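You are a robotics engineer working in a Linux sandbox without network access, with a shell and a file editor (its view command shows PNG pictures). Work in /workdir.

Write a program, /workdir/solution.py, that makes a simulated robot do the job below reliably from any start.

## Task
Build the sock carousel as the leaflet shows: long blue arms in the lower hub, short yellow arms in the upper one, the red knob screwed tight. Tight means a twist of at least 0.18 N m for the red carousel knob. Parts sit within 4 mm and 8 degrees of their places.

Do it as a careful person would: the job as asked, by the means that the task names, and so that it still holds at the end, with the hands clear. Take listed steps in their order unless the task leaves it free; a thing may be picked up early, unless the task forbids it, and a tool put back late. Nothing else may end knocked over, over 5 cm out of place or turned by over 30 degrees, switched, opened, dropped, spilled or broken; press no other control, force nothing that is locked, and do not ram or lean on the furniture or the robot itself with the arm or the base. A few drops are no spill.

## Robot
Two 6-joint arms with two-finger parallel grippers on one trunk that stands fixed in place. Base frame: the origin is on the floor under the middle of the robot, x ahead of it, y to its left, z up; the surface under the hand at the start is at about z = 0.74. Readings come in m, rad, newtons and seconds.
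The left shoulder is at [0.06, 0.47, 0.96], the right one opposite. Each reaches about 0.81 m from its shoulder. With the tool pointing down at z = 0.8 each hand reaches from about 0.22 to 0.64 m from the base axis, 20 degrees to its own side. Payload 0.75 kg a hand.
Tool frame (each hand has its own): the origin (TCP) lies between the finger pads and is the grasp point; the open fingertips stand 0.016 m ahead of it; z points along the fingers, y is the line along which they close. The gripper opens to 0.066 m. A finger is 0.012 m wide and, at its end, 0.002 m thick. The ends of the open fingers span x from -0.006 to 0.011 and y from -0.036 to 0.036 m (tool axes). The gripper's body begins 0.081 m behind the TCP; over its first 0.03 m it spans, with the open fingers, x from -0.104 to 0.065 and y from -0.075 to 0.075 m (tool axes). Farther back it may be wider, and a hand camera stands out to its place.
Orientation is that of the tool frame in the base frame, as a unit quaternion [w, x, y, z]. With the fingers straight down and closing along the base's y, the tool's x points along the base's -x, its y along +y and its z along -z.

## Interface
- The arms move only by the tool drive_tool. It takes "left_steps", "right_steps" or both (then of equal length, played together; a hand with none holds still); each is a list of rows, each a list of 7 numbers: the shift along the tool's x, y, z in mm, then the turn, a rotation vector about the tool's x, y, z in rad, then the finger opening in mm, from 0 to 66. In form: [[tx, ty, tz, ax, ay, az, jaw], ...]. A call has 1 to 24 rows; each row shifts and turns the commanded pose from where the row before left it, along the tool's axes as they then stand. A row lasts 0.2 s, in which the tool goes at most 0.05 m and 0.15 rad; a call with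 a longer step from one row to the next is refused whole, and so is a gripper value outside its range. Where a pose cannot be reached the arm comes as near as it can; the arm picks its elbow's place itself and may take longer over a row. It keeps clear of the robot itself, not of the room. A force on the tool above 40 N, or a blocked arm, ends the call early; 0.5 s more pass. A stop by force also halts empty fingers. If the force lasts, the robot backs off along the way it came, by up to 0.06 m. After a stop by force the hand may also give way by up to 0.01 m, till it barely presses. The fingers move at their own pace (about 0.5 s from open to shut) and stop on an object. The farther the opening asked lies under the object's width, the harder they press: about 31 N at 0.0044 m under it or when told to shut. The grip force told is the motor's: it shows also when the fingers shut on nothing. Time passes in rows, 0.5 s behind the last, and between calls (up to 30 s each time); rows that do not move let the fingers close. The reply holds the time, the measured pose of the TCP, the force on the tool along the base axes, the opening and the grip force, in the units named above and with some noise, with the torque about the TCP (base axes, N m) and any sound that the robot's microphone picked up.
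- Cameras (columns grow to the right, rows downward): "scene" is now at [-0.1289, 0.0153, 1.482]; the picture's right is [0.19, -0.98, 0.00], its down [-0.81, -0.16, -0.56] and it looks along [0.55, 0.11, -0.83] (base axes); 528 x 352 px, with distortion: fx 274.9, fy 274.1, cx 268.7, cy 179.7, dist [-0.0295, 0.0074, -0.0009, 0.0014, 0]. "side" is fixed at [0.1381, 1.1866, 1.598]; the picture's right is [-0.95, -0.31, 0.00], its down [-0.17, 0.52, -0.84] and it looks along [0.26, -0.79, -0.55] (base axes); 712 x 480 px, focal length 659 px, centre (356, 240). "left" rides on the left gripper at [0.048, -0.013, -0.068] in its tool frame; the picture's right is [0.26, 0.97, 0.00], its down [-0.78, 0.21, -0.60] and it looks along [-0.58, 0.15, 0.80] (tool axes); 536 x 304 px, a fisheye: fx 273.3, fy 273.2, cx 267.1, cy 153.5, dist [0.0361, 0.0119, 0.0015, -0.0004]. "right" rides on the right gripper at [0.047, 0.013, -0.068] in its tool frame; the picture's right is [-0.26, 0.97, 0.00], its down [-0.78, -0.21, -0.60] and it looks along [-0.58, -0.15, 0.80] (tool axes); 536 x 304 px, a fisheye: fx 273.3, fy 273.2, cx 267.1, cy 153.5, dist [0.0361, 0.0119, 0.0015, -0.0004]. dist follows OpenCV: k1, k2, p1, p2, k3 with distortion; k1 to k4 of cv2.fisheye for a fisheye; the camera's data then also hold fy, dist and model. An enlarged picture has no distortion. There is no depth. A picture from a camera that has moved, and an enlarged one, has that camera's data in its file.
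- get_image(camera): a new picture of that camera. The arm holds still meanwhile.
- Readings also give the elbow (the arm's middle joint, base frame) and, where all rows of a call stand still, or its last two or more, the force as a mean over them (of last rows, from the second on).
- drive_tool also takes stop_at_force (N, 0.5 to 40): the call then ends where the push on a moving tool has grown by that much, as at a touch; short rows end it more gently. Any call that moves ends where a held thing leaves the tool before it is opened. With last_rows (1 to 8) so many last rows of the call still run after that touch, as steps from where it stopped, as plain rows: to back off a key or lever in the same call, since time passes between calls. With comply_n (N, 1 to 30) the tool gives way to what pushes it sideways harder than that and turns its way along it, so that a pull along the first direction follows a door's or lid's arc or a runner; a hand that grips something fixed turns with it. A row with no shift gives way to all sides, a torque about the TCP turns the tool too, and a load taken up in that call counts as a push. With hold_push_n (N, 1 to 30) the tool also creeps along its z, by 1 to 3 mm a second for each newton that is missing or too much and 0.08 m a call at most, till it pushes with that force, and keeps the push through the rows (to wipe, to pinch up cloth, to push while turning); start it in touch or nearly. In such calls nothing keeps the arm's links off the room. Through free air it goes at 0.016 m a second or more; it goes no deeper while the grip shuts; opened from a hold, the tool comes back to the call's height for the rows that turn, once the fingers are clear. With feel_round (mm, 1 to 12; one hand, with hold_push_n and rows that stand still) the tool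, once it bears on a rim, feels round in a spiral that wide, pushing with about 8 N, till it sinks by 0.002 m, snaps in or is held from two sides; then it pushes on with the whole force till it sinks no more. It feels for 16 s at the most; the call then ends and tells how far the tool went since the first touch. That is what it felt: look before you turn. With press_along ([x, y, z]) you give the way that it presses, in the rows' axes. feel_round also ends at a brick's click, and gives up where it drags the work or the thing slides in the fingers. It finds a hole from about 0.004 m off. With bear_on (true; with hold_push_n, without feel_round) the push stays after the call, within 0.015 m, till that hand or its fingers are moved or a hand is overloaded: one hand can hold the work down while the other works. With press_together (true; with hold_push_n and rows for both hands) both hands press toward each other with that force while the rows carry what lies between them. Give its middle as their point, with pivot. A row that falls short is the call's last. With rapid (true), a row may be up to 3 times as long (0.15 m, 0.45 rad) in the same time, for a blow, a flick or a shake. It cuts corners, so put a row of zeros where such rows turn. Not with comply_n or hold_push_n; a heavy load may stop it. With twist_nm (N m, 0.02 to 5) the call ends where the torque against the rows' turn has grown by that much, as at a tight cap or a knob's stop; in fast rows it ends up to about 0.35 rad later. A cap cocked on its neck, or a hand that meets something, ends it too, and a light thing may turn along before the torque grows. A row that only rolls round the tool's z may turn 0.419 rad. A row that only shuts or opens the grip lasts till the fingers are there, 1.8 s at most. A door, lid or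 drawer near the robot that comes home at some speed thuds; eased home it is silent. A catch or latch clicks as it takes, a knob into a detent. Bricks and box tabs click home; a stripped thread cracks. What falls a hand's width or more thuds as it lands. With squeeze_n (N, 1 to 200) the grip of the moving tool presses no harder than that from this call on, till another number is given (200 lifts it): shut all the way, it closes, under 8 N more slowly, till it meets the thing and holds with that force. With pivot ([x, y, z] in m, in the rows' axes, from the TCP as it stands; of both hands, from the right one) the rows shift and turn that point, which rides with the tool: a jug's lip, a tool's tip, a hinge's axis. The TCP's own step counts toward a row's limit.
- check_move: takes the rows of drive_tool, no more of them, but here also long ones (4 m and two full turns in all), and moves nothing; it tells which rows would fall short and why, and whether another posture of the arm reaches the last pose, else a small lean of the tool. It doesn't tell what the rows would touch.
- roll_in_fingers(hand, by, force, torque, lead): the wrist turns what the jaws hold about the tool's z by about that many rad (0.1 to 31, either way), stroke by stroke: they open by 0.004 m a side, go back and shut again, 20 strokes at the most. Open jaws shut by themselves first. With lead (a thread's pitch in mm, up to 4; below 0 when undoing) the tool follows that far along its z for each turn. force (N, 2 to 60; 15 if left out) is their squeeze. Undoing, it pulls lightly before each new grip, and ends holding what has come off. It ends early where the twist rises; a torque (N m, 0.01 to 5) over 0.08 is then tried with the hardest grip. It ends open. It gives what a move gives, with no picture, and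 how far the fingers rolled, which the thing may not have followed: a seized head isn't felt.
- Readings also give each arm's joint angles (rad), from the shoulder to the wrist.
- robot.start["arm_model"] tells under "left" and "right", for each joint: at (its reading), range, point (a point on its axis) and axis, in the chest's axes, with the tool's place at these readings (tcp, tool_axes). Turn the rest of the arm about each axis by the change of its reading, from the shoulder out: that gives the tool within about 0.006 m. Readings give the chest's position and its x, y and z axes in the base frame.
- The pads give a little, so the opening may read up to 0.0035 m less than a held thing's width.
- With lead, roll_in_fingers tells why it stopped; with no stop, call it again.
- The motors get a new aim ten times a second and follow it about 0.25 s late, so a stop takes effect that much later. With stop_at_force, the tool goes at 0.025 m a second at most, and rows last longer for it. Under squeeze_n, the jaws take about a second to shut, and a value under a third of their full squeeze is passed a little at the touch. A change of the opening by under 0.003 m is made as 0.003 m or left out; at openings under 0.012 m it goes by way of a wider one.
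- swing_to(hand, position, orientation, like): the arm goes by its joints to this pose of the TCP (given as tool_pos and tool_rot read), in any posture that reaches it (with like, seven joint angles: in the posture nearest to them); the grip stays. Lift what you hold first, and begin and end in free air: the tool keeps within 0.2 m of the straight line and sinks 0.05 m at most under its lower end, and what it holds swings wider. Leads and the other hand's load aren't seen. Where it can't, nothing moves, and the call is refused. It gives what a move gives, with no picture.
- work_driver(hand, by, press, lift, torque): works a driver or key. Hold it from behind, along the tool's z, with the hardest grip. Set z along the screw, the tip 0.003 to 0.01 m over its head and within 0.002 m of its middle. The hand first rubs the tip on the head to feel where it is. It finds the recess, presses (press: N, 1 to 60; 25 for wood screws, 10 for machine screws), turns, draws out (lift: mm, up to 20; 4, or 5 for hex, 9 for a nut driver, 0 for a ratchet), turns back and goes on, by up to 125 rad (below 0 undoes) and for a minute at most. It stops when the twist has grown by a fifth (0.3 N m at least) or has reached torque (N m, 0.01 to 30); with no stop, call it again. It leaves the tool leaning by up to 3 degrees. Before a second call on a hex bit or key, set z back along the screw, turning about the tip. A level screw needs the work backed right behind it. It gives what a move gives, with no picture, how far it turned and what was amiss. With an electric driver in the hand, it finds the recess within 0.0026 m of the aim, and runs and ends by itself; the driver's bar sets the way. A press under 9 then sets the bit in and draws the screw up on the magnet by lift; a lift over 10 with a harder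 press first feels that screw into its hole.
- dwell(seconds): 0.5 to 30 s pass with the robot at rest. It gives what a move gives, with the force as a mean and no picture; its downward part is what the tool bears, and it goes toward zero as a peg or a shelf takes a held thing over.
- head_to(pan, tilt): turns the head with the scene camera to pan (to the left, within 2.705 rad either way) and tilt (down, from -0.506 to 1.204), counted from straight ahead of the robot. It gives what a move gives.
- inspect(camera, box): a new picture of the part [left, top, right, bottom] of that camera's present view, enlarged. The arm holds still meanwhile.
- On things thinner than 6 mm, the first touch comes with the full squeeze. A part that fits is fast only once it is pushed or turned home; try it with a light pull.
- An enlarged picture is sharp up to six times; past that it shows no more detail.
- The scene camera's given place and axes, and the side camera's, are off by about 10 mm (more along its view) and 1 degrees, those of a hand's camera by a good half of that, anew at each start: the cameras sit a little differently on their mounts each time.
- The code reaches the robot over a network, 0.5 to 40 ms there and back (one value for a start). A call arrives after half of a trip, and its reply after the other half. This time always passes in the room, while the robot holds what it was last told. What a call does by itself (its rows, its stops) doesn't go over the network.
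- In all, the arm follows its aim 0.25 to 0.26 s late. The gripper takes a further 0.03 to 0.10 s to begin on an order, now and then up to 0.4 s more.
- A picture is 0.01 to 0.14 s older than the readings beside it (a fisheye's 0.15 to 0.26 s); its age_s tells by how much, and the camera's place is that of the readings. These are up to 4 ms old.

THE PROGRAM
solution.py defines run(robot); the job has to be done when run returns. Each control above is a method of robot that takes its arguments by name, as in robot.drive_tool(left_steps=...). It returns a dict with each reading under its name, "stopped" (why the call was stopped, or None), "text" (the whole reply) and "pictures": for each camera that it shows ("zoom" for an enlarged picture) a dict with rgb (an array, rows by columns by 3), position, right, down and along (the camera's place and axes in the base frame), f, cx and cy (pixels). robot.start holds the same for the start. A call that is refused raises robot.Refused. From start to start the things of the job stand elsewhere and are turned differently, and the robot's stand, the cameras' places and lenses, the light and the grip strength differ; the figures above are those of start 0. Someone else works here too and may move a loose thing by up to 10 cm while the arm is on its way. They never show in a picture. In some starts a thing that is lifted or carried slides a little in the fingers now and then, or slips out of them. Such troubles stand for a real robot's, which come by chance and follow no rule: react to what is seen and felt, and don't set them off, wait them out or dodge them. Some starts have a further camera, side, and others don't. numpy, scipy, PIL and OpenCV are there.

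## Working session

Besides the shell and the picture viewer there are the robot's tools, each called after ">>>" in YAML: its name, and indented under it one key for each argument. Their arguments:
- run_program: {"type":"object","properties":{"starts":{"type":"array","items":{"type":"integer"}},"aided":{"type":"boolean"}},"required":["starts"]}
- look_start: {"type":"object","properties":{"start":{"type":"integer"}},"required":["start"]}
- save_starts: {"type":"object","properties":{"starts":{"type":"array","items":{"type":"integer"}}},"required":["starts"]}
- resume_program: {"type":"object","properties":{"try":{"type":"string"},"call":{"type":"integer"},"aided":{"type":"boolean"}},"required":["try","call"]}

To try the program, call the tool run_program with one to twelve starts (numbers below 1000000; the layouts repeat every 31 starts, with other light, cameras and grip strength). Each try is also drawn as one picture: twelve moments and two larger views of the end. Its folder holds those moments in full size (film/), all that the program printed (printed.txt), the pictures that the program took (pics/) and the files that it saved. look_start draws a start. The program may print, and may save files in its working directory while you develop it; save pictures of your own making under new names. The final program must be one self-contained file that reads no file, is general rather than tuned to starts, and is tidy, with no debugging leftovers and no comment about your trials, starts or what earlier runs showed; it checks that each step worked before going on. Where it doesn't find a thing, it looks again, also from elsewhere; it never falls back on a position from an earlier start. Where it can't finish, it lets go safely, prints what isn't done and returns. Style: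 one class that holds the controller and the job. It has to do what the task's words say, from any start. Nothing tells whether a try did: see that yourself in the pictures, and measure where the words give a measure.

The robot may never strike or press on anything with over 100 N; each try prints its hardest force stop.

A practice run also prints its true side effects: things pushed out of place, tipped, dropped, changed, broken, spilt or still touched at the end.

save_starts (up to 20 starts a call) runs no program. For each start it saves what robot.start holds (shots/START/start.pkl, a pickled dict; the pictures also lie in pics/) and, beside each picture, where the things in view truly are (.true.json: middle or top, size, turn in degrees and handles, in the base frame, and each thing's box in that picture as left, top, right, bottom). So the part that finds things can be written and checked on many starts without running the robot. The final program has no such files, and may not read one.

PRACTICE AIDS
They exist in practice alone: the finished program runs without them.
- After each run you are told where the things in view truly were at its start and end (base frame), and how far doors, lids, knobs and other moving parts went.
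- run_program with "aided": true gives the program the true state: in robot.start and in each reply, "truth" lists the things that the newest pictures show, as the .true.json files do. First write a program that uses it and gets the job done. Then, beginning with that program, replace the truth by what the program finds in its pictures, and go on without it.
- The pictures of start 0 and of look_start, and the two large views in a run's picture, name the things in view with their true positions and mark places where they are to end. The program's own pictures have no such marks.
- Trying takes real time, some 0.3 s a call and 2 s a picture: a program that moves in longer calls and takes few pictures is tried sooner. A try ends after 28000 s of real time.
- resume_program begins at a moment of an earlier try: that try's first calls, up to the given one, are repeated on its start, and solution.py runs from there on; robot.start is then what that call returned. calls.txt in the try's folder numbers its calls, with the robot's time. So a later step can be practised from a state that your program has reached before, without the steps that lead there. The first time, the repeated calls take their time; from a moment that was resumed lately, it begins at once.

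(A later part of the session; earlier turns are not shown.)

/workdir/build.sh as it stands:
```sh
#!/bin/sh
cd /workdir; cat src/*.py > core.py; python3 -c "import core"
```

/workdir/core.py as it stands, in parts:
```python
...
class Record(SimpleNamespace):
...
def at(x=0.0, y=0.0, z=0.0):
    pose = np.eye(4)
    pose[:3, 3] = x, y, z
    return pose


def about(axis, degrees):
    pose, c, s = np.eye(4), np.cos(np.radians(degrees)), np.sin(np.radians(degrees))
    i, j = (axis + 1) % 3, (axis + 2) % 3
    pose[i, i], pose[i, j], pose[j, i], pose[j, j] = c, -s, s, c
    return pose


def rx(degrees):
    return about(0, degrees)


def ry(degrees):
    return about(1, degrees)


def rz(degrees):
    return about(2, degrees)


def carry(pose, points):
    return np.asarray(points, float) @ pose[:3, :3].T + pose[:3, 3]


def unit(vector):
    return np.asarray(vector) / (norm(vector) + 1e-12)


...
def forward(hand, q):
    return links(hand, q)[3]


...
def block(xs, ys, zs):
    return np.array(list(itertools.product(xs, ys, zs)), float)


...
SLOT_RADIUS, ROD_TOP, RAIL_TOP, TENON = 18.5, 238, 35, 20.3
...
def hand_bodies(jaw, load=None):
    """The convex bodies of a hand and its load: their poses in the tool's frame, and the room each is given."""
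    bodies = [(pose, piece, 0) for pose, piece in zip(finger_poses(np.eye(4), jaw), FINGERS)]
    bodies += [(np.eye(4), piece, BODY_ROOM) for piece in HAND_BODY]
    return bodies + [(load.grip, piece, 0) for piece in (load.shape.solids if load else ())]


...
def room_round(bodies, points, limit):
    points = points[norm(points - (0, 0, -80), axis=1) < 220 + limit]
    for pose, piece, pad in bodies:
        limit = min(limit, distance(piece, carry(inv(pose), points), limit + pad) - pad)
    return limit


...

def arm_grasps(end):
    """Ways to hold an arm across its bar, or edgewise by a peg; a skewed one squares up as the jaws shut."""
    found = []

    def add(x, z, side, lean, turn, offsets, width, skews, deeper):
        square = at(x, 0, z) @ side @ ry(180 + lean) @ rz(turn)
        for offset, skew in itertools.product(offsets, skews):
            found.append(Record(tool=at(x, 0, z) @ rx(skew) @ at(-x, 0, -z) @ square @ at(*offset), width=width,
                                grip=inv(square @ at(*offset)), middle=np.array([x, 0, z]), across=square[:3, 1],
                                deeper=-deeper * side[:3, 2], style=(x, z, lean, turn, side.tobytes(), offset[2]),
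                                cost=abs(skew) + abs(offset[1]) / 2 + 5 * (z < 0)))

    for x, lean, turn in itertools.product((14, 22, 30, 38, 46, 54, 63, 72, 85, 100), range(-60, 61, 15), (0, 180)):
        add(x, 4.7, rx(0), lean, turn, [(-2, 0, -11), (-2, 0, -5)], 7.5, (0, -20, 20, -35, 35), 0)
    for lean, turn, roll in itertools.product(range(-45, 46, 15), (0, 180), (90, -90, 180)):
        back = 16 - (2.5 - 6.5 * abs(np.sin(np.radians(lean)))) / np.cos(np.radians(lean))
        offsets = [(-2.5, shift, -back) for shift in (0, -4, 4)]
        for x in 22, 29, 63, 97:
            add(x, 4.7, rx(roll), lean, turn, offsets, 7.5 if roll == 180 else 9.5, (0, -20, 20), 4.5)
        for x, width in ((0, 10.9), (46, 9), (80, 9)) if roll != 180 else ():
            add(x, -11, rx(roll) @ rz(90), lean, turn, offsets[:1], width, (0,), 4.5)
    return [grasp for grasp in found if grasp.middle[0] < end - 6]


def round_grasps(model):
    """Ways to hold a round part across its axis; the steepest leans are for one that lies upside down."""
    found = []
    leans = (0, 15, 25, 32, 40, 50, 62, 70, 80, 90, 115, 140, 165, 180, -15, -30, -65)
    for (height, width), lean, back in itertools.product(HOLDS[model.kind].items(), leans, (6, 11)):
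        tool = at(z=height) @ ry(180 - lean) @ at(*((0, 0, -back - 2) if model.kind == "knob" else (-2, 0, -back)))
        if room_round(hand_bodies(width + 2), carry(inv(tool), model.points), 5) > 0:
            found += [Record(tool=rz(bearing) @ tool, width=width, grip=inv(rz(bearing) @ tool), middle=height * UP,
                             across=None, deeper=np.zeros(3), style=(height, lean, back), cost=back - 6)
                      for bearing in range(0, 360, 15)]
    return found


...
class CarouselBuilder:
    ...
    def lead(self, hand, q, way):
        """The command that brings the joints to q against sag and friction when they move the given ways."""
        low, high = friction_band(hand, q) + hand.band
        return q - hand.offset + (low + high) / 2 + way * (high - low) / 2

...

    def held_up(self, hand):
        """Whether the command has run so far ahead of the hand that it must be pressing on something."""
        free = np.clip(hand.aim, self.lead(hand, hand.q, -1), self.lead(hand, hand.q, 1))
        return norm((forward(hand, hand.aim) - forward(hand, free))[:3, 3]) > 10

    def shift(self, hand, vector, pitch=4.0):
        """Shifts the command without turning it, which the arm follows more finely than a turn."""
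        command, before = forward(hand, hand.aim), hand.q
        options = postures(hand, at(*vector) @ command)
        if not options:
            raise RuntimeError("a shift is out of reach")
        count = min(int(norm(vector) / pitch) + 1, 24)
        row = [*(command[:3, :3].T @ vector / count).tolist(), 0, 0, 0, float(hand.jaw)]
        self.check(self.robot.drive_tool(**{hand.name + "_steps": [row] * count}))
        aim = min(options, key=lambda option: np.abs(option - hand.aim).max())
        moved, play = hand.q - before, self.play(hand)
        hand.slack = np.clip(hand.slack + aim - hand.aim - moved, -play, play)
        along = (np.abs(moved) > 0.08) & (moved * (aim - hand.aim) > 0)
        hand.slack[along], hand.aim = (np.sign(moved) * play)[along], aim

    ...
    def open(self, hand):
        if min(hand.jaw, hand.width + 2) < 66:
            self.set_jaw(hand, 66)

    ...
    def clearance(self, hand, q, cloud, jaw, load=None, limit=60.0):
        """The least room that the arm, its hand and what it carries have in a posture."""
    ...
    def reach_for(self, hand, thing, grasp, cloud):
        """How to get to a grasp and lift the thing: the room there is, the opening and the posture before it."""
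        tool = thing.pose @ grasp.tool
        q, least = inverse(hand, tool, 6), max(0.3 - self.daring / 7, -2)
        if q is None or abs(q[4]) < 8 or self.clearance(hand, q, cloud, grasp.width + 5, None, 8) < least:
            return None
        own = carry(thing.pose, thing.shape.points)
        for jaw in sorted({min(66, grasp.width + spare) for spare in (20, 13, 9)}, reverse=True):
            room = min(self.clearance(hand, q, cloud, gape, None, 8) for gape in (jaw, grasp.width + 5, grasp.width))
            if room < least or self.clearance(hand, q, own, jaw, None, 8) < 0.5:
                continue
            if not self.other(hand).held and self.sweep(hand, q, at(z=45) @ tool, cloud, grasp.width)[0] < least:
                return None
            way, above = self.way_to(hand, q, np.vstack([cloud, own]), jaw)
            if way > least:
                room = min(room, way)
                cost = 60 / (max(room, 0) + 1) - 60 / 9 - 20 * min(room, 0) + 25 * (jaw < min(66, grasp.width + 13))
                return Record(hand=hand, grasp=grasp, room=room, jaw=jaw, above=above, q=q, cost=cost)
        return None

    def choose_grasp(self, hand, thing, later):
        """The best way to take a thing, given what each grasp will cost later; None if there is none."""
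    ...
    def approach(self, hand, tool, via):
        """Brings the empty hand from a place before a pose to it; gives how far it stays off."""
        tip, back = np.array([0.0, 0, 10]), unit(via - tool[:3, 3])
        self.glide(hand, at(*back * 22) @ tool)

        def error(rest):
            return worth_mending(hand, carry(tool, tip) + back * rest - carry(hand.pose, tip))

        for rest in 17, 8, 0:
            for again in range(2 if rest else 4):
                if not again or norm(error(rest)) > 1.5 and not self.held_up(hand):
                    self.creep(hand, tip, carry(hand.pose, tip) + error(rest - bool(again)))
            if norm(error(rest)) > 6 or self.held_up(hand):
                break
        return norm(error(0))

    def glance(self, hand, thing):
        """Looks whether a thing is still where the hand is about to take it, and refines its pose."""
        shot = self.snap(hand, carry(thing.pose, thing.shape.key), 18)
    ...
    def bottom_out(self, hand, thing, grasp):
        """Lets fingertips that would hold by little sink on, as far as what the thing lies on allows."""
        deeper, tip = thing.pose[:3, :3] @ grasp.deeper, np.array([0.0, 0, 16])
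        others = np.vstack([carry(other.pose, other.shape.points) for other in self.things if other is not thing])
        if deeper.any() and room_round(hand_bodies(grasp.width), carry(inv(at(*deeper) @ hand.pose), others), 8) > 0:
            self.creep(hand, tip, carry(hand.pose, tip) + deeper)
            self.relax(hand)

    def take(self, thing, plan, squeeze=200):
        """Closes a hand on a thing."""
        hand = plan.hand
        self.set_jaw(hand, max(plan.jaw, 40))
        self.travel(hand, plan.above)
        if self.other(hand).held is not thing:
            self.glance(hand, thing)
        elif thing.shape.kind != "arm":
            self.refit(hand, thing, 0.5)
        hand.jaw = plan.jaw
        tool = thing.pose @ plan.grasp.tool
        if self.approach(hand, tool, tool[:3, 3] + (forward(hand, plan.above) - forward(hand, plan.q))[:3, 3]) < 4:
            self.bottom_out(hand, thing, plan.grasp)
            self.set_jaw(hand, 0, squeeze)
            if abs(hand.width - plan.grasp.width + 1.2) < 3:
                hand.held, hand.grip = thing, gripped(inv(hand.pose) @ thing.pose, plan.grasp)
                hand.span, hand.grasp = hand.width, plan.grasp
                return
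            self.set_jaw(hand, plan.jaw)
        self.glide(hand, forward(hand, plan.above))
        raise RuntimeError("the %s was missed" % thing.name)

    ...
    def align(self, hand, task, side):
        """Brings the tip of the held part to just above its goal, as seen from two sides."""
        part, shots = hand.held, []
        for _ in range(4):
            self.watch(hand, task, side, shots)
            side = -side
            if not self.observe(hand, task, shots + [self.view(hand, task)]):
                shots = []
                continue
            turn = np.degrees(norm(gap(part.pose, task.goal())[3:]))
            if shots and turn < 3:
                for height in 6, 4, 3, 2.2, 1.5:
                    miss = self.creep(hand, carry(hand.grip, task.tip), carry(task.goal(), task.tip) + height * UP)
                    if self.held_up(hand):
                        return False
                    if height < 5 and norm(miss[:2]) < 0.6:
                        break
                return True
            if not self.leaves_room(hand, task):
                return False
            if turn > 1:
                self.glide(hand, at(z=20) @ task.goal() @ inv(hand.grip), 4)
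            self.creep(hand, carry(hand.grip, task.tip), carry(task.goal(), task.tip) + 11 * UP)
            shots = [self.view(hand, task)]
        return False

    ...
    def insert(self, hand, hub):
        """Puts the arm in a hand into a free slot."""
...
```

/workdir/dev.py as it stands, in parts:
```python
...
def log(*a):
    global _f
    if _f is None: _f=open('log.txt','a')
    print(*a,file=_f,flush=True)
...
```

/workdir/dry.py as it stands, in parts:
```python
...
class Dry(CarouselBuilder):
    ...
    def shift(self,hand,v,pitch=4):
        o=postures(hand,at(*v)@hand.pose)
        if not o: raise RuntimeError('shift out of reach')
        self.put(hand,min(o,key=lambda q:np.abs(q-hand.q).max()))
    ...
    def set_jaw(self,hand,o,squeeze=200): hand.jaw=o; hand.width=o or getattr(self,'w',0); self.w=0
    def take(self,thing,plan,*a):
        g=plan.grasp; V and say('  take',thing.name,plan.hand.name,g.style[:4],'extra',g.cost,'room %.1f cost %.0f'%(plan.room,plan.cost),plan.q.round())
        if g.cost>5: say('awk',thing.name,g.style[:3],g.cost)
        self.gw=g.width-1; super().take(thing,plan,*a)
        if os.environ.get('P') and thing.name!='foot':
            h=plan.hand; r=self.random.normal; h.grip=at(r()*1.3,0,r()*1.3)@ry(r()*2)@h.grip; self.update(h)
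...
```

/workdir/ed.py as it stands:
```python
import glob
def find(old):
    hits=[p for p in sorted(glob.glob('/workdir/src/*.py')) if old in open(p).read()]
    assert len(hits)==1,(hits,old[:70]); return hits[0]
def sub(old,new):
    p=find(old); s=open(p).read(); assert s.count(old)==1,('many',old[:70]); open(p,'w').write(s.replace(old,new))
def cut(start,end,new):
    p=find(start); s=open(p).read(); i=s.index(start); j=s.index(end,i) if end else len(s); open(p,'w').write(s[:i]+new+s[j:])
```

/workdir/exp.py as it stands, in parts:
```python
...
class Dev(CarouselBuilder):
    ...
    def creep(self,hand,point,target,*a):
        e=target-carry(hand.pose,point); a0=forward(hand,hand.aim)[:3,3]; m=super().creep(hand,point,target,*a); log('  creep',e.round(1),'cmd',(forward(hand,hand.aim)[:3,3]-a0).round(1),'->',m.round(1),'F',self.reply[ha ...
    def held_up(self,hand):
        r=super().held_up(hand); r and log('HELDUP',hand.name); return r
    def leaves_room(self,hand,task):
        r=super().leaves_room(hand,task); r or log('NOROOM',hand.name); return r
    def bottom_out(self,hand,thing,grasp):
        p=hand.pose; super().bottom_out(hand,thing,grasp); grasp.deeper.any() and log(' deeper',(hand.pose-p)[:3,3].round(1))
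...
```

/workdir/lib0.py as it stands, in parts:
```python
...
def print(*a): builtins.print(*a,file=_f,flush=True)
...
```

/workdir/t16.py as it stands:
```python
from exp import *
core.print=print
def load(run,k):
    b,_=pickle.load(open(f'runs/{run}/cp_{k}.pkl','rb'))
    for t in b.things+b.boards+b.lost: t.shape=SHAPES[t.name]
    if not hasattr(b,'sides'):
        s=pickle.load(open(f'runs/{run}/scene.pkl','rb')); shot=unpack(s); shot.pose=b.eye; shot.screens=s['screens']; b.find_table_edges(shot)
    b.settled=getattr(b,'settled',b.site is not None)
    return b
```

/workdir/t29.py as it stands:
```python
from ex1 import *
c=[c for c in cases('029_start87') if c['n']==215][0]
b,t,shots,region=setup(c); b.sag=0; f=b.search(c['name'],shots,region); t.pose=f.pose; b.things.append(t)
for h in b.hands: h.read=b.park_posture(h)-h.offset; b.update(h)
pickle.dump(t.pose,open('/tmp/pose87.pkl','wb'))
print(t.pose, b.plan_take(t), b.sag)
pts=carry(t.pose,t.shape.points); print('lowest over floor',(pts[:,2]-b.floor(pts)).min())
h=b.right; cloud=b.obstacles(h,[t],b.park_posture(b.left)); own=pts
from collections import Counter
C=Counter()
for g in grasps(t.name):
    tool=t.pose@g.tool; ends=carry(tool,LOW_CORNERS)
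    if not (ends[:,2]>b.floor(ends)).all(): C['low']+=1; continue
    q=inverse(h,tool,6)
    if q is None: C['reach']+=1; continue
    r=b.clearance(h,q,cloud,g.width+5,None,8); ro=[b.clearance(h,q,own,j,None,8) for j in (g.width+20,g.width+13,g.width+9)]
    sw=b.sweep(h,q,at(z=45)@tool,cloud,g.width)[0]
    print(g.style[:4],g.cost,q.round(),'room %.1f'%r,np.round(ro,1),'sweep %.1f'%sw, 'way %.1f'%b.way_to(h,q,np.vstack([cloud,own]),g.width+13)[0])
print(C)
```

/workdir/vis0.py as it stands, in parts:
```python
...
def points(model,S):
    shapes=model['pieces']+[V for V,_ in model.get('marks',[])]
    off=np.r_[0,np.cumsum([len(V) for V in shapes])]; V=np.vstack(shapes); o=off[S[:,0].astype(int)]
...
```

```bash
cd /workdir && export OMP_NUM_THREADS=1; python3 - <<'E'
from ed import *
cut('    def held_up(self, hand):','    def shift(self, hand','''    def excess(self, hand):
        """How much farther the command has run ahead of the hand than friction explains: the hand presses that way."""
        free = np.clip(hand.aim, self.lead(hand, hand.q, -1), self.lead(hand, hand.q, 1))
        return (forward(hand, hand.aim) - forward(hand, free))[:3, 3]

''')
sub('''                    if self.held_up(hand):
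''','''                    if norm(self.excess(hand)) > 10:
''')
cut('''                if not again or norm(error(rest)) > 1.5''','''        return norm(error(0))''','''                self.creep(hand, tip, carry(hand.pose, tip) + error(rest - bool(again)))
                blocked = (error(rest) + self.excess(hand)) @ back < -10
                if blocked or norm(error(rest)) < 1.5:
                    break
            if blocked or norm(error(rest)) > 6:
                break
''')
cut('''        if deeper.any() and room_round(hand_bodies(grasp.width)''','''    def take(self''','''        room = room_round(hand_bodies(grasp.width), carry(inv(at(*deeper) @ hand.pose), others), 8)
        if room > 0 and norm(self.excess(hand)) < 4:
            self.creep(hand, tip, carry(hand.pose, tip) + deeper)
        excess = self.excess(hand)
        if norm(excess) > 4:
            self.shift(hand, 2.5 * unit(excess) - excess)

''')
sub('''            self.bottom_out(hand, thing, plan.grasp)
''','''            if plan.grasp.deeper.any():
                self.bottom_out(hand, thing, plan.grasp)
''')
sub("self.clearance(hand, q, own, jaw, None, 8) < 0.5:","self.clearance(hand, q, own, jaw, None, 8) < least + 0.2:")
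sub('''        for x in 22, 29, 63, 97:
            add(x, 4.7, rx(roll), lean, turn, offsets, 7.5 if roll == 180 else 9.5, (0, -20, 20), 4.5)
''','''        for x in np.array([22, 29, 63, 97]) + lean // 15 * 2:
            add(x, 4.7, rx(roll), lean, turn, offsets, 7.5 if roll == 180 else 9.5, range(-24, 25, 8), 4.5)
''')
s=open('exp.py').read()
s=s.replace('''    def held_up(self,hand):
        r=super().held_up(hand); r and log('HELDUP',hand.name); return r
''','')
s=s.replace("""'ex %.1f'%norm((forward(hand,hand.aim)-forward(hand,np.clip(hand.aim,self.lead(hand,hand.q,-1),self.lead(hand,hand.q,1))))[:3,3]))""","""'ex %.1f'%norm(self.excess(hand)))""")
open('exp.py','w').write(s)
E
./build.sh; python3 t29.py | head -60; cat dry.py
```

```text
[[ -0.98  -0.04  -0.18 682.8 ]
 [ -0.18   0.25   0.95 -74.34]
 [  0.     0.97  -0.26 742.85]
 [  0.     0.     0.     1.  ]] None -3.4021339308551433
lowest over floor 0.0
(np.int64(67), 4.7, 30, 0) 24.0 [  37.   73.   41.  -10.   36. -145.] room 1.3 [-3.9 -3.3 -1.8] sweep 8.0 way inf
(np.int64(67), 4.7, 30, 0) 26.0 [  37.   73.   40.  -10.   36. -144.] room 1.9 [-2.8 -3.  -2.4] sweep 8.0 way inf
(np.int64(67), 4.7, 30, 0) 26.0 [  36.   73.   42.   -9.   35. -145.] room 0.6 [-3.7 -3.5 -3.4] sweep 8.0 way inf
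(np.int64(67), 4.7, 30, 180) 24.0 [37. 74. 39. -9. 37. 34.] room 1.3 [-2.9 -3.3 -1.7] sweep 8.0 way inf
(np.int64(67), 4.7, 30, 180) 26.0 [36. 73. 40. -9. 36. 34.] room 0.6 [-3.7 -2.9 -3.4] sweep 8.0 way inf
(np.int64(67), 4.7, 30, 180) 26.0 [37. 74. 38. -9. 37. 35.] room 1.9 [-2.8 -2.4 -2.4] sweep 8.0 way inf
(np.int64(35), 4.7, 45, 180) 24.0 [ 38.  75.  44. -37.  22.  61.] room -3.6 [-3.6 -3.6 -3.6] sweep 3.4 way inf
(np.int64(35), 4.7, 45, 180) 26.0 [ 38.  75.  43. -37.  22.  61.] room -2.9 [-2.9 -3.  -2.9] sweep 3.4 way inf
(np.int64(69), 4.7, 45, 180) 24.0 [ 39.  69.  57. -53.  18.  79.] room -3.4 [-3.4 -3.4 -3.4] sweep 3.7 way inf
(np.int64(69), 4.7, 45, 180) 16.0 [ 41.  70.  53. -53.  26.  74.] room -0.0 [-2.3 -1.7 -2.7] sweep 6.3 way inf
(np.int64(69), 4.7, 45, 180) 8.0 [ 43.  73.  47. -54.  34.  69.] room 1.5 [-2.6 -1.6 -2.4] sweep 6.3 way inf
(np.int64(69), 4.7, 45, 180) 18.0 [ 41.  70.  53. -54.  25.  74.] room -0.0 [-2.7 -2.8 -3.1] sweep 6.3 way inf
(np.int64(69), 4.7, 45, 180) 10.0 [ 43.  72.  48. -54.  34.  69.] room 1.5 [-2.7 -2.1 -2. ] sweep 6.4 way inf
(np.int64(69), 4.7, 45, 180) 26.0 [ 40.  69.  56. -52.  18.  78.] room -2.8 [-2.8 -3.  -2.8] sweep 3.9 way inf
(np.int64(69), 4.7, 45, 180) 18.0 [ 42.  71.  52. -52.  27.  73.] room -0.0 [-1.2 -2.3 -2.8] sweep 6.3 way inf
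(np.int64(69), 4.7, 45, 180) 10.0 [ 44.  74.  46. -53.  35.  69.] room 1.2 [-2.1 -1.7 -2.2] sweep 6.1 way inf
Counter({'low': 3695, 'reach': 459})
"kinematic dry run of the whole job from a surveyed state"
from t16 import *
import exp,dev,resource
out=[]
def say(*a): out.append(' '.join(str(x) for x in a)); V and print(*a,flush=True)
V=os.environ.get('V')
core.print=lambda *a: say('PRINT',*a,[f.name for f in traceback.extract_tb(sys.exc_info()[2]) if f.filename.endswith('core.py')][1:] if sys.exc_info()[0] else '')
class Refused(Exception): pass
class Dry(CarouselBuilder):
    swings=0
    def put(self,hand,q): hand.read=q-hand.offset; hand.aim=q; self.update(hand)
    def swing(self,hand,q): self.put(hand,q); self.swings+=1
    def follow(self,hand,path,free=True): self.put(hand,path[-1])
    def shift(self,hand,v,pitch=4):
        o=postures(hand,at(*v)@hand.pose)
        if not o: raise RuntimeError('shift out of reach')
        self.put(hand,min(o,key=lambda q:np.abs(q-hand.q).max()))
    def creep(self,hand,point,target,pitch=4): self.shift(hand,target-carry(hand.pose,point)); return np.zeros(3)
    def set_jaw(self,hand,o,squeeze=200): hand.jaw=o; hand.width=o or getattr(self,'w',0); self.w=0
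    def take(self,thing,plan,*a):
        g=plan.grasp; V and say('  take',thing.name,plan.hand.name,g.style[:4],'extra',g.cost,'room %.1f cost %.0f'%(plan.room,plan.cost),plan.q.round())
        if g.cost>5: say('awk',thing.name,g.style[:3],g.cost)
        self.gw=g.width-1; super().take(thing,plan,*a)
        if os.environ.get('P') and thing.name!='foot':
            h=plan.hand; r=self.random.normal; h.grip=at(r()*1.3,0,r()*1.3)@ry(r()*2)@h.grip; self.update(h)
    def meeting(self,g,t,later,margin=10):
        if margin<10: say('margin',margin)
        return super().meeting(g,t,later,margin)
    def leaves_room(self,h,task):
        r=super().leaves_room(h,task); r or say('NOROOM',h.held.name); return r
    def approach(self,hand,tool,via): r=super().approach(hand,tool,via); self.w=self.gw; return r
    def relax(self,hand): pass
    def held_up(self,hand): return False
    def rest(self): pass
    def glance(self,*a): pass
    def measure_grip(self,*a): pass
    def find_foot(self,*a): pass
    def snap(self,hand,*a): return Record(pose=hand.pose@hand.mount,screens=[])
    def overview(self,*a): return Record(pose=self.eye,screens=[])
    def search(self,name,shots,region): return Record(match=1,pose=self.ex.pose)
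    def examine(self,t): self.ex=t; return super().examine(t)
    def observe(self,*a): return True
    def height_of(self,part,task,shot): part.pose=task.place(); return 5 if part.shape.kind=='arm' and not part.fitted and len(task.base.arms) in (1,4) else 0
    def find_turn(self,hand,hub): self.set_jaw(hand,66)
    def turn_hub(self,hub,turn): say('turn%s%.0f'%(hub.name[0],turn)); super().turn_hub(hub,turn)
    def hand_over(self,g,t,later):
        say('HO',g.held.name); look=self.look; self.look=lambda *a,**k: look(*a,**k) and None
        try: super().hand_over(g,t,later)
        finally: del self.look
    def sink(self,h,tip,steps,*a,**k): return super().sink(h,tip,steps,*a,**k) if len(steps)!=7 or steps[0]!=5 else super().sink(h,tip,[12],*a,**k) and False
    def put_down(self,hand): t=hand.held; super().put_down(hand); say('PUT',t.name,t.pose[:3,3].round())
    def refit(self,*a): pass
    def grip_knob(self,h,*a): self.gw=self.w=28; sj=self.set_jaw; self.set_jaw=lambda h,o: (setattr(self,'w',28),sj(h,o)); super().grip_knob(h,*a); del self.set_jaw
    def roll(self,h,*a,**k): self.reply={h.name+'_wrist_torque':[0,0,1]}; return bool(k)
    def choose_site(self): s=super().choose_site(); say('site',self.foot.pose[:2,3].round(),s[:2].round(),'edge %.0f'%(s[0]-self.front[0]),[int(norm((s-h.shoulder)[:2])) for h in self.hands]); return s
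    def checkpoint(self,f):
        for t in self.things: t.task=None
        pickle.dump((self,0),open(f,'wb'))
def dry(run,tag):
    b=load(run,tag); b.__class__=Dry; b.robot=Record(Refused=Refused); b.sag=0; b.troubles=(RuntimeError,); b.site=getattr(b,'site',None); [setattr(t,'proud',0) for t in b.things]; out.clear(); t0=time.process_time(); T=[]
    try:
        for k,step in enumerate(b.steps()):
            if k<=(0 if tag=="new" else int(tag)-(int(tag)>0 and int(run[:3])<28)): continue
            t=time.process_time(); V and say('STEP',k); b.persist(*step[1:]); T.append(round(time.process_time()-t))
    except Exception as e: say('FAILED at',k,e if isinstance(e,RuntimeError) else traceback.format_exc()); b.checkpoint(f'runs/{run}/cp_dry.pkl')
    print(run,'%.0fs %dMB'%(time.process_time()-t0,resource.getrusage(0).ru_maxrss//1024),T,'swings',b.swings,'' if V else '; '.join(out),flush=True)
if __name__=='__main__':
    for r in sys.argv[1:]: r,_,tag=r.partition(':'); dry(r,tag or 'new')
```

```bash
cd /workdir && export OMP_NUM_THREADS=1; cat > t30.py <<'E'
from t16 import *
S=SHAPES['yellow arm']
for lean in (0,15,30,45):
  for x in (55,59,63,67):
    back = 16 - (2.5 - 6.5 * abs(np.sin(np.radians(lean)))) / np.cos(np.radians(lean))
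    tool=at(x,0,4.7)@rx(90)@ry(180+lean)@at(-2.5,0,-back)
    res=[]
    for jaw in (29.5,22.5,18.5):
        P=carry(inv(tool),S.points); best=(99,None)
        for pose,piece,pad in hand_bodies(jaw):
            d=(carry(inv(pose),P)@piece.faces[:,:3].T+piece.faces[:,3]).max(1)-pad
            if d.min()<best[0]: best=(d.min(),S.points[d.argmin()])
        res.append('%.1f %s'%(best[0],best[1].round()))
    print(lean,x,carry(tool,block((-4,9),(0,),(16,))).round(1).tolist(),res)
E
python3 t30.py
```

```text
0 55 [[61.5, 2.5, 4.7], [48.5, 2.5, 4.7]] ['-1.0 [ 50.  -3. -14.]', '-2.0 [50. -3. -9.]', '-0.1 [50. -3. -9.]']
0 59 [[65.5, 2.5, 4.7], [52.5, 2.5, 4.7]] ['0.2 [ 50.  -3. -14.]', '0.2 [50. -3. -9.]', '0.2 [50. -3. -9.]']
0 63 [[69.5, 2.5, 4.7], [56.5, 2.5, 4.7]] ['4.1 [ 50.  -3. -18.]', '4.1 [ 50.  -3. -14.]', '4.1 [50. -3. -9.]']
0 67 [[73.5, 2.5, 4.7], [60.5, 2.5, 4.7]] ['1.6 [ 77.  -3. -16.]', '1.6 [77. -3. -9.]', '1.6 [77. -3. -9.]']
15 55 [[61.1, 2.5, 4.7], [48.5, -0.9, 4.7]] ['-0.1 [ 50.  -3. -14.]', '-1.2 [50. -3. -9.]', '-0.1 [50. -3. -5.]']
15 59 [[65.1, 2.5, 4.7], [52.5, -0.9, 4.7]] ['1.9 [ 50.  -3. -14.]', '1.9 [50. -3. -9.]', '1.9 [50. -3. -9.]']
15 63 [[69.1, 2.5, 4.7], [56.5, -0.9, 4.7]] ['3.4 [ 77.  -3. -16.]', '3.4 [ 77.  -3. -14.]', '3.4 [77. -3. -9.]']
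15 67 [[73.1, 2.5, 4.7], [60.5, -0.9, 4.7]] ['0.1 [ 77.  -3. -14.]', '0.1 [77. -3. -9.]', '0.1 [77. -3. -9.]']
30 55 [[61.1, 2.5, 4.7], [49.8, -4.0, 4.7]] ['0.8 [ 50.  -3. -14.]', '0.3 [50. -3. -9.]', '0.3 [50. -3. -5.]']
30 59 [[65.1, 2.5, 4.7], [53.8, -4.0, 4.7]] ['3.1 [ 50.  -3. -14.]', '3.1 [50. -3. -9.]', '3.1 [50. -3. -9.]']
30 63 [[69.1, 2.5, 4.7], [57.8, -4.0, 4.7]] ['0.8 [ 77.  -3. -16.]', '0.8 [77. -3. -9.]', '0.8 [77. -3. -9.]']
30 67 [[73.1, 2.5, 4.7], [61.8, -4.0, 4.7]] ['-1.4 [ 77.  -3. -14.]', '-1.7 [77. -3. -9.]', '-0.5 [77. -3. -9.]']
45 55 [[61.7, 2.5, 4.7], [52.5, -6.7, 4.7]] ['1.3 [ 77.  -3. -16.]', '1.3 [ 77.  -3. -14.]', '1.3 [77. -3. -9.]']
45 59 [[65.7, 2.5, 4.7], [56.5, -6.7, 4.7]] ['-0.4 [ 77.  -3. -16.]', '-0.4 [77. -3. -9.]', '-0.4 [77. -3. -9.]']
45 63 [[69.7, 2.5, 4.7], [60.5, -6.7, 4.7]] ['-2.0 [ 77.  -3. -14.]', '-2.1 [77. -3. -9.]', '-1.2 [77. -3. -9.]']
45 67 [[73.7, 2.5, 4.7], [64.5, -6.7, 4.7]] ['-1.9 [ 82.  -3. -14.]', '-2.2 [77. -3. -9.]', '-1.3 [82. -3. -9.]']
```

```bash
cd /workdir && export OMP_NUM_THREADS=1; python3 - <<'E'
from ed import *
sub('''        for x in np.array([22, 29, 63, 97]) + lean // 15 * 2:
            add(x, 4.7, rx(roll), lean, turn, offsets, 7.5 if roll == 180 else 9.5, range(-24, 25, 8), 4.5)
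''','''        for x in 21, 28, 63, 97:
            add(x - lean / 6, 4.7, rx(roll), lean, turn, offsets, 7.5 if roll == 180 else 9.5, range(-24, 25, 8), 4.5)
''')
s=open('dry.py').read()
s=s.replace("def held_up(self,hand): return False","def excess(self,hand): return np.zeros(3)")
open('dry.py','w').write(s)
E
./build.sh; python3 t29.py | head -60
```

```text
[[ -0.98  -0.04  -0.18 682.8 ]
 [ -0.18   0.25   0.95 -74.34]
 [  0.     0.97  -0.26 742.85]
 [  0.     0.     0.     1.  ]] None -3.4021339308551433
lowest over floor 0.0
(58.0, 4.7, 30, 0) 26.0 [  36.   75.   38.   -9.   37. -146.] room 0.6 [-4.  -3.  -2.3] sweep 8.0 way inf
(55.5, 4.7, 45, 180) 24.0 [ 39.  71.  52. -46.  19.  72.] room -3.5 [-3.5 -3.8 -3.5] sweep 2.6 way inf
(55.5, 4.7, 45, 180) 16.0 [ 41.  73.  47. -48.  27.  68.] room 0.0 [-2.9 -2.4 -1.2] sweep 6.0 way inf
(55.5, 4.7, 45, 180) 18.0 [ 40.  72.  48. -49.  27.  69.] room -0.4 [-4.  -2.9 -2.7] sweep 6.0 way inf
(55.5, 4.7, 45, 180) 10.0 [ 42.  75.  43. -51.  35.  65.] room 1.1 [-1.1 -0.5 -0.5] sweep 7.4 way inf
(55.5, 4.7, 45, 180) 26.0 [ 39.  71.  51. -46.  19.  71.] room -2.8 [-4.  -2.8 -2.8] sweep 3.4 way inf
(55.5, 4.7, 45, 180) 18.0 [ 41.  73.  46. -48.  28.  68.] room 0.1 [-2.3 -1.2 -1. ] sweep 6.0 way inf
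Counter({'low': 3695, 'reach': 468})
```

```bash
cd /workdir && export OMP_NUM_THREADS=1; ls shots | tr '\n' ' '; ls shots/0 shots/0/pics; python3 - <<'E'
import json,glob,numpy as np,sys
sys.path.insert(0,'/workdir')
from t16 import *
b=load('029_start87',0); print(b.right.low,b.right.high,b.right.shoulder)
R=[]
for s in range(31):
    T={}
    for f in glob.glob(f'shots/{s}/pics/*.true.json'):
        d=json.load(open(f)); d=d if isinstance(d,list) else d.get('things',d)
        for t in d: T[t['name'],tuple(np.round(t['centre'],3))]=t
    for t in T.values():
        if t['name'] in NAMES and 'foot' not in t['name']:
            c=np.array(t['centre'])*1000; r=min(norm(c[:2]-(60,y)) for y in (470,-470)); R.append((r,s,t['name'],c.round(),t['yaw'],t['tilt']))
for r in sorted(R,key=lambda r:-r[0])[:25]: print(r)
E
```

```text
0 1 10 11 12 13 14 15 16 17 18 19 2 20 21 22 23 24 25 26 27 28 29 3 30 4 5 6 7 8 9 shots/0:
pics
start.pkl

shots/0/pics:
000_left.json
000_left.png
000_left.true.json
000_right.json
000_right.png
000_right.true.json
000_scene.json
000_scene.png
000_scene.true.json
000_side.json
000_side.png
000_side.true.json
[-175.    -92.79   16.   -175.03 -105.05 -174.95] [175.    81.21 166.81 174.97 125.95 175.05] [  60.  -470.   959.7]
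(np.float64(694.8186813838557), 25, 'short yellow peg arm', array([643., -92., 749.]), -163.0, 110)
(np.float64(684.477172738434), 28, 'short yellow peg arm', array([ 650., -123.,  752.]), -179.0, 90)
(np.float64(681.4220424964253), 19, 'white carousel post', array([740., 514., 777.]), 92.0, 0)
(np.float64(681.0359755548894), 27, 'long blue peg arm', array([741., 477., 744.]), 104.0, 90)
(np.float64(668.7974282247204), 14, 'long blue peg arm', array([623., 109., 744.]), 155.0, 90)
(np.float64(661.9735644268584), 19, 'short yellow peg arm', array([ 620., -117.,  764.]), 29.0, 3)
(np.float64(661.5323121359984), 27, 'short yellow peg arm', array([ 615., -110.,  752.]), -101.0, 90)
(np.float64(658.0615472735054), 15, 'long blue peg arm', array([627., 136., 762.]), 61.0, 7)
(np.float64(651.7860078277225), 7, 'short yellow peg arm', array([ 600., -105.,  752.]), -5.0, 90)
(np.float64(648.1111015867573), 20, 'long blue peg arm', array([708., 482., 744.]), 88.0, 90)
(np.float64(646.1114454952799), 3, 'white carousel post', array([706., 482., 785.]), 121.0, 0)
(np.float64(629.6769012755669), 12, 'long blue peg arm', array([623., 188., 744.]), 8.0, 90)
(np.float64(629.3178846973921), 30, 'long blue peg arm', array([689., 490., 763.]), -4.0, 7)
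(np.float64(629.0286162012027), 8, 'white carousel post', array([689., 476., 785.]), 163.0, 0)
(np.float64(628.3510165504629), 19, 'long blue peg arm', array([688., 491., 763.]), 70.0, 7)
(np.float64(626.9968101992226), 10, 'long blue peg arm', array([685., 420., 756.]), 3.0, 0)
(np.float64(626.0239612027642), 1, 'short yellow peg arm', array([ 601., -155.,  768.]), 0.0, 0)
(np.float64(626.0239612027642), 8, 'short yellow peg arm', array([ 601., -155.,  768.]), 0.0, 0)
(np.float64(626.0239612027642), 17, 'short yellow peg arm', array([ 601., -155.,  768.]), 0.0, 0)
(np.float64(626.0239612027642), 29, 'short yellow peg arm', array([ 601., -155.,  768.]), 0.0, 0)
(np.float64(625.8705936533526), 4, 'short yellow peg arm', array([555., -87., 749.]), -101.0, 90)
(np.float64(625.7363662118416), 21, 'long blue peg arm', array([615., 181., 768.]), 1.0, 0)
(np.float64(623.8990302925627), 9, 'short yellow peg arm', array([ 621., -197.,  768.]), 1.0, 0)
(np.float64(621.7885492673535), 30, 'short yellow peg arm', array([ 599., -160.,  768.]), 0.0, 0)
(np.float64(621.6912416947821), 11, 'long blue peg arm', array([620., 200., 768.]), -1.0, 0)
```

```bash
cd /workdir && export OMP_NUM_THREADS=1; cat > mc1.py <<'E'
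from t16 import *
b=load('029_start87',0); b.__class__=CarouselBuilder; b.things=[b.foot]; b.boards=[]; h=b.right
name=sys.argv[1]; S=SHAPES[name]; b.daring=int(os.environ.get('D',0))
rest=dict(lie=rx(90),up=np.eye(4),over=rx(180))[sys.argv[2]]
for r in range(620,781,20):
    row=''
    for rel in range(0,360,15):
        pose=at(*(h.shoulder*(1,1,0)))@rz(25)@at(r,0,0)@rz(rel)@rest@at(*-S.middle); pts=carry(pose,S.points); pose=at(z=TABLE-pts[:,2].min())@pose
        t=Record(name=name,shape=S,pose=pose,fitted=False); b.things=[b.foot,t]; b.sag=0
        p=b.choose_grasp(h,t,lambda *a:0); row+=' %3s'%('-' if p is None else '%.0f'%p.cost)
    print(r,row,flush=True)
E
(python3 mc1.py "blue arm" lie > /tmp/m1.txt &); python3 mc1.py "yellow arm" lie; sleep 5; cat /tmp/m1.txt
```

```text
620   19  20  21  21  25  25  25  25  25  21  21  20  19  20  20  21  23  27  35  27  23  22  20  20
640   20  21  21  23  26  25  24  25  26  23  21  21  19  20  21  21  30  41   -  40  30  21  21  20
660   19  20  23  26  26  25  24  25  26  27  23  21  19  20  21  23   -   -   -   -   -  23  21  20
680   22  26  23  28  28  28  33  28  28  28  23  25  22  21  23  31   -   -   -   -   -  31  23  22
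700   26  24   -   -  28  29  31  29  28   -   -  24  27  26  25   -   -   -   -   -   -   -  25  25
720   26   -   -   -   -  32   -  33   -   -   -   -  26  26   -   -   -   -   -   -   -   -   -  27
740    -   -   -   -   -   -   -   -   -   -   -   -   -   -   -   -   -   -   -   -   -   -   -   -
760    -   -   -   -   -   -   -   -   -   -   -   -   -   -   -   -   -   -   -   -   -   -   -   -
780    -   -   -   -   -   -   -   -   -   -   -   -   -   -   -   -   -   -   -   -   -   -   -   -
620   19  20  20  22  25  25  25  25  26  22  20  20  19  20  20  20  22  29  35  25  22  20  20  20
640   19  20  21  23  26  25  25  25  26  23  21  20  19  20  20  22  27  44   -  38  27  21  21  20
660   20  21  21  26  26  25  24  25  26  25  21  21  20  20  21  23   -   -   -   -   -  23  21  21
680   19  20  23  28  26  26  33  28  28  34  23  21  19  20  21  25   -   -   -   -   -  26  22  20
```

```bash
cd /workdir && export OMP_NUM_THREADS=1; python3 - <<'E'
from ed import *
sub('''            add(x, -11, rx(roll) @ rz(90), lean, turn, offsets[:1], width, (0,), 4.5)
''','''            for z in -11, -16:
                add(x, z, rx(roll) @ rz(90), lean, turn, offsets[:1], width, (0,), 4.5)
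''')
sub("cost=abs(skew) + abs(offset[1]) / 2 + 5 * (z < 0)))","cost=abs(skew) + abs(offset[1]) / 2 + max(-z - 6, 0)))")
E
./build.sh; (python3 mc1.py "blue arm" lie > /tmp/m1.txt &); python3 mc1.py "yellow arm" lie; sleep 25; cat /tmp/m1.txt; python3 t29.py | tail -22
```

```text
620   19  20  21  21  25  25  25  25  25  21  21  20  19  20  20  21  23  27  29  27  23  22  20  20
640   20  21  21  23  26  25  24  25  26  23  21  21  19  20  21  21  30  30  29  30  30  21  21  20
660   19  20  23  26  26  25  24  25  26  27  23  21  19  20  21  23  31  30  35  30  31  23  21  20
680   22  26  23  28  28  28  33  28  28  28  23  25  22  21  23  31  43  42   -  42  42  31  23  22
700   26  24   -   -  28  29  31  29  28   -   -  24  27  26  25   -   -   -   -   -   -   -  25  25
720   26   -   -   -  38  32  38  33  39   -   -   -  26  26   -   -   -   -   -   -   -   -   -  27
740    -   -   -   -   -   -   -   -   -   -   -   -   -   -   -   -   -   -   -   -   -   -   -   -
760    -   -   -   -   -   -   -   -   -   -   -   -   -   -   -   -   -   -   -   -   -   -   -   -
780    -   -   -   -   -   -   -   -   -   -   -   -   -   -   -   -   -   -   -   -   -   -   -   -
620   19  20  20  22  25  25  25  25  26  22  20  20  19  20  20  20  22  29  30  25  22  20  20  20
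640   19  20  21  23  26  25  25  25  26  23  21  20  19  20  20  22  27  30  29  30  27  21  21  20
660   20  21  21  26  26  25  24  25  26  25  21  21  20  20  21  23  36  32  35  30  31  23  21  21
680   19  20  23  28  26  26  33  28  28  34  23  21  19  20  21  25   -   -   -  39  37  26  22  20
700   24  25  26  29  28  30  31  30  30   -  25  26  23  23  23   -   -   -   -   -   -   -  23  24
720   26  24   -   -  30  31  38  37   -   -   -  24  27  25  28   -   -   -   -   -   -   -  29  24
740   28   -   -   -   -   -   -   -   -   -   -   -  27  28   -   -   -   -   -   -   -   -   -  29
760    -   -   -   -   -   -   -   -   -   -   -   -   -   -   -   -   -   -   -   -   -   -   -   -
780    -   -   -   -   -   -   -   -   -   -   -   -   -   -   -   -   -   -   -   -   -   -   -   -
[[ -0.98  -0.04  -0.18 682.8 ]
 [ -0.18   0.25   0.95 -74.34]
 [  0.     0.97  -0.26 742.85]
 [  0.     0.     0.     1.  ]] None -3.4021339308551433
lowest over floor 0.0
(58.0, 4.7, 30, 0) 26.0 [  36.   75.   38.   -9.   37. -146.] room 0.6 [-4.  -3.  -2.3] sweep 8.0 way inf
(55.5, 4.7, 45, 180) 24.0 [ 39.  71.  52. -46.  19.  72.] room -3.5 [-3.5 -3.8 -3.5] sweep 2.6 way inf
(55.5, 4.7, 45, 180) 16.0 [ 41.  73.  47. -48.  27.  68.] room 0.0 [-2.9 -2.4 -1.2] sweep 6.0 way inf
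(55.5, 4.7, 45, 180) 18.0 [ 40.  72.  48. -49.  27.  69.] room -0.4 [-4.  -2.9 -2.7] sweep 6.0 way inf
(55.5, 4.7, 45, 180) 10.0 [ 42.  75.  43. -51.  35.  65.] room 1.1 [-1.1 -0.5 -0.5] sweep 7.4 way inf
(55.5, 4.7, 45, 180) 26.0 [ 39.  71.  51. -46.  19.  71.] room -2.8 [-4.  -2.8 -2.8] sweep 3.4 way inf
(55.5, 4.7, 45, 180) 18.0 [ 41.  73.  46. -48.  28.  68.] room 0.1 [-2.3 -1.2 -1. ] sweep 6.0 way inf
Counter({'low': 3743, 'reach': 504})
```

```bash
cd /workdir && export OMP_NUM_THREADS=1; python3 - <<'E'
from ed import *
cut('def arm_grasps(end):','def round_grasps','''def arm_grasps(end):
    """Ways to hold an arm: across its bar, edgewise by a peg, or over both; a skewed one squares up as the jaws shut."""
    found = []

    def add(x, z, side, offsets, width, skews, about=rx, deeper=4.5):
        square = at(x, 0, z) @ side @ ry(180 + lean) @ rz(turn)
        for offset, skew in itertools.product(offsets, skews):
            found.append(Record(tool=at(x, 0, z) @ about(skew) @ at(-x, 0, -z) @ square @ at(*offset), width=width,
                                grip=inv(square @ at(*offset)), middle=np.array([x, 0, z]), across=square[:3, 1],
                                deeper=-deeper * side[:3, 2], style=(x, z, lean, turn, side.tobytes(), offset[2]),
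                                cost=abs(skew) + abs(offset[1]) / 2 + max(-z - 6, 0) + 12 * (width > 20)))

    for x, lean, turn in itertools.product((14, 22, 30, 38, 46, 54, 63, 72, 85, 100), range(-60, 61, 15), (0, 180)):
        add(x, 4.7, rx(0), [(-2, 0, -11), (-2, 0, -5)], 7.5, (0, -20, 20, -35, 35), deeper=0)
    for lean, turn, roll in itertools.product(range(-45, 46, 15), (0, 180), (90, -90, 180)):
        back = 16 - (2.5 - 6.5 * abs(np.sin(np.radians(lean)))) / np.cos(np.radians(lean))
        offsets = [(-2.5, shift, -back) for shift in (0, -4, 4)]
        for x in 21, 28, 63, 97:
            add(x - lean / 6, 4.7, rx(roll), offsets, 7.5 if roll == 180 else 9.5, (0, -10, 10, -20, 20))
        for x, width, length in ((0, 10.9, TENON), (46, 9, 23), (80, 9, 23), (114, 9, 23)) if roll != 180 else ():
            add(x - lean / 6, 4.75 - length / 2, rx(roll), offsets[:1], 9.5 + length, (0, -20, 20), ry)
            for z in (-11, -16) if x < 100 else ():
                add(x, z, rx(roll) @ rz(90), offsets[:1], width, (0, -20, 20), ry)
    return [grasp for grasp in found if grasp.middle[0] < end - 6]


''')
E
./build.sh; (python3 mc1.py "blue arm" lie > /tmp/m1.txt &); python3 mc1.py "yellow arm" lie; sleep 45; cat /tmp/m1.txt; python3 t29.py | tail -22 | cut -c1-300
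```

```text
620   19  20  21  21  25  25  25  25  25  21  21  20  19  20  20  21  23  27  29  27  23  22  20  20
640   20  21  21  23  26  25  24  25  26  23  21  21  19  20  21  21  30  30  29  30  30  21  21  20
660   19  20  23  26  26  25  24  25  26  27  23  21  19  20  21  23  31  30  35  30  31  23  21  20
680   22  26  23  28  28  28  33  28  28  28  23  25  22  21  23  31  43  42  54  42  42  31  23  22
700   26  24  35  48  28  29  31  29  28  48  36  24  27  26  25  55   -   -   -   -   -  55  25  25
720   26  37  58  48  38  32  38  33  39  48  58  37  26  26  58   -   -   -   -   -   -   -  58  27
740   38  41   -   -  59   -   -   -  60   -   -  61  39  61   -   -   -   -   -   -   -   -  61  41
760    -   -   -   -   -   -   -   -   -   -   -   -   -   -   -   -   -   -   -   -   -   -   -   -
780    -   -   -   -   -   -   -   -   -   -   -   -   -   -   -   -   -   -   -   -   -   -   -   -
620   19  20  20  22  25  25  25  25  26  22  20  20  19  20  20  20  22  29  30  25  22  20  20  20
640   19  20  21  23  26  25  25  25  26  23  21  20  19  20  20  22  27  30  29  30  27  21  21  20
660   20  21  21  26  26  25  24  25  26  25  21  21  20  20  21  23  36  32  35  30  31  23  21  21
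680   19  20  23  28  26  26  33  28  28  34  23  21  19  20  21  25  59  56  54  39  37  26  22  20
700   24  25  26  29  28  30  31  30  30  48  25  26  23  23  23  56   -   -   -   -   -  55  23  24
720   26  24  36  48  30  31  38  37  52  58  38  24  27  25  28  58   -   -   -   -   -  56  29  24
740   28  36  57  51  53   -   -   -   -   -  57  37  27  28  57   -   -   -   -   -   -   -  57  29
760   39  61   -   -   -   -   -   -   -   -   -  62  41  62   -   -   -   -   -   -   -   -   -  60
780    -   -   -   -   -   -   -   -   -   -   -   -   -   -   -   -   -   -   -   -   -   -   -   -
       [ -0.71,  -0.  ,  -0.71,  15.18],
       [ -0.24,   0.94,   0.24, -10.73],
       [  0.  ,   0.  ,   0.  ,   1.  ]]), width=32.5, grip=array([[  0.71,  -0.71,  -0.  , -48.77],
       [  0.  ,  -0.  ,   1.  ,   6.75],
       [ -0.71,  -0.71,  -0.  ,  70.23],
       [  0.  ,   0.  ,   0.  ,   1.  ]]), middle=array([72.5 ,  0.  , -6.75]), across=array([ 0., -0.,  1.]), deeper=array([-0. , -4.5, -0. ]), style=(72.5, -6.75, 45, 180, b'\x00\x00\x00\x00\x00\x00\xf0?\x00\x00\x00\x00\x00\x00\x00\x00\x00\x00\x00\x00\x00\x00\x00\x00\x00\x00\x00\x00\x00\x00\x00\x0
lowest over floor 0.0
(38.5, -6.75, 45, 0) 32.75 [  38.   74.   43.  -33.   28. -154.] room -0.8 [-0.7 -0.7 -1.4] sweep 3.9 way inf
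(72.5, -6.75, 45, 0) 32.75 [  39.   68.   56.  -44.   23. -140.] room -8.3 [-0.6 -0.6 -0.6] sweep -2.6 way inf
(80, -11, 45, 0) 25.0 [ 27.  75.  36.  29.  50. 109.] room -4.5 [1.9 1.6 1.4] sweep 2.6 way inf
(80, -16, 45, 0) 30.0 [ 26.  74.  37.  30.  50. 108.] room -4.1 [0.4 0.7 0.9] sweep 1.4 way inf
(55.5, 4.7, 45, 180) 10.0 [ 42.  75.  43. -50.  33.  65.] room 0.8 [-1.1 -0.8 -0.1] sweep 7.2 way inf
(55.5, 4.7, 45, 180) 20.0 [ 40.  72.  50. -48.  23.  70.] room -1.5 [-3.2 -3.4 -2. ] sweep 4.3 way inf
(55.5, 4.7, 45, 180) 12.0 [ 42.  74.  44. -50.  33.  66.] room 0.8 [-1.8 -1.1 -1.1] sweep 7.2 way inf
(55.5, 4.7, 45, 180) 22.0 [ 39.  71.  51. -48.  22.  70.] room -2.0 [-4.  -2.9 -3.6] sweep 4.3 way inf
(55.5, 4.7, 45, 180) 22.0 [ 40.  72.  49. -47.  24.  70.] room -1.1 [-3.1 -2.  -1.7] sweep 4.9 way inf
(38.5, -6.75, 45, 180) 32.75 [ 38.  75.  41. -32.  29.  25.] room -9.0 [-0.6  0.2 -0.8] sweep -3.5 way inf
(72.5, -6.75, 45, 180) 12.75 [ 44.  74.  46. -57.  41.  66.] room 0.3 [-1.6 -0.7 -0.2] sweep 4.5 way -inf
(72.5, -6.75, 45, 180) 32.75 [ 39.  68.  55. -43.  24.  38.] room 0.5 [-0.5  0.3  0.8] sweep 7.8 way inf
(80, -11, 45, 180) 25.0 [ 27.  75.  35.  29.  51. -70.] room -5.3 [1.9 1.6 1.4] sweep 2.4 way inf
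(80, -16, 45, 180) 30.0 [ 27.  75.  36.  29.  51. -71.] room -3.5 [0.4 0.7 0.9] sweep 3.0 way inf
Counter({'low': 3415, 'reach': 621})
```

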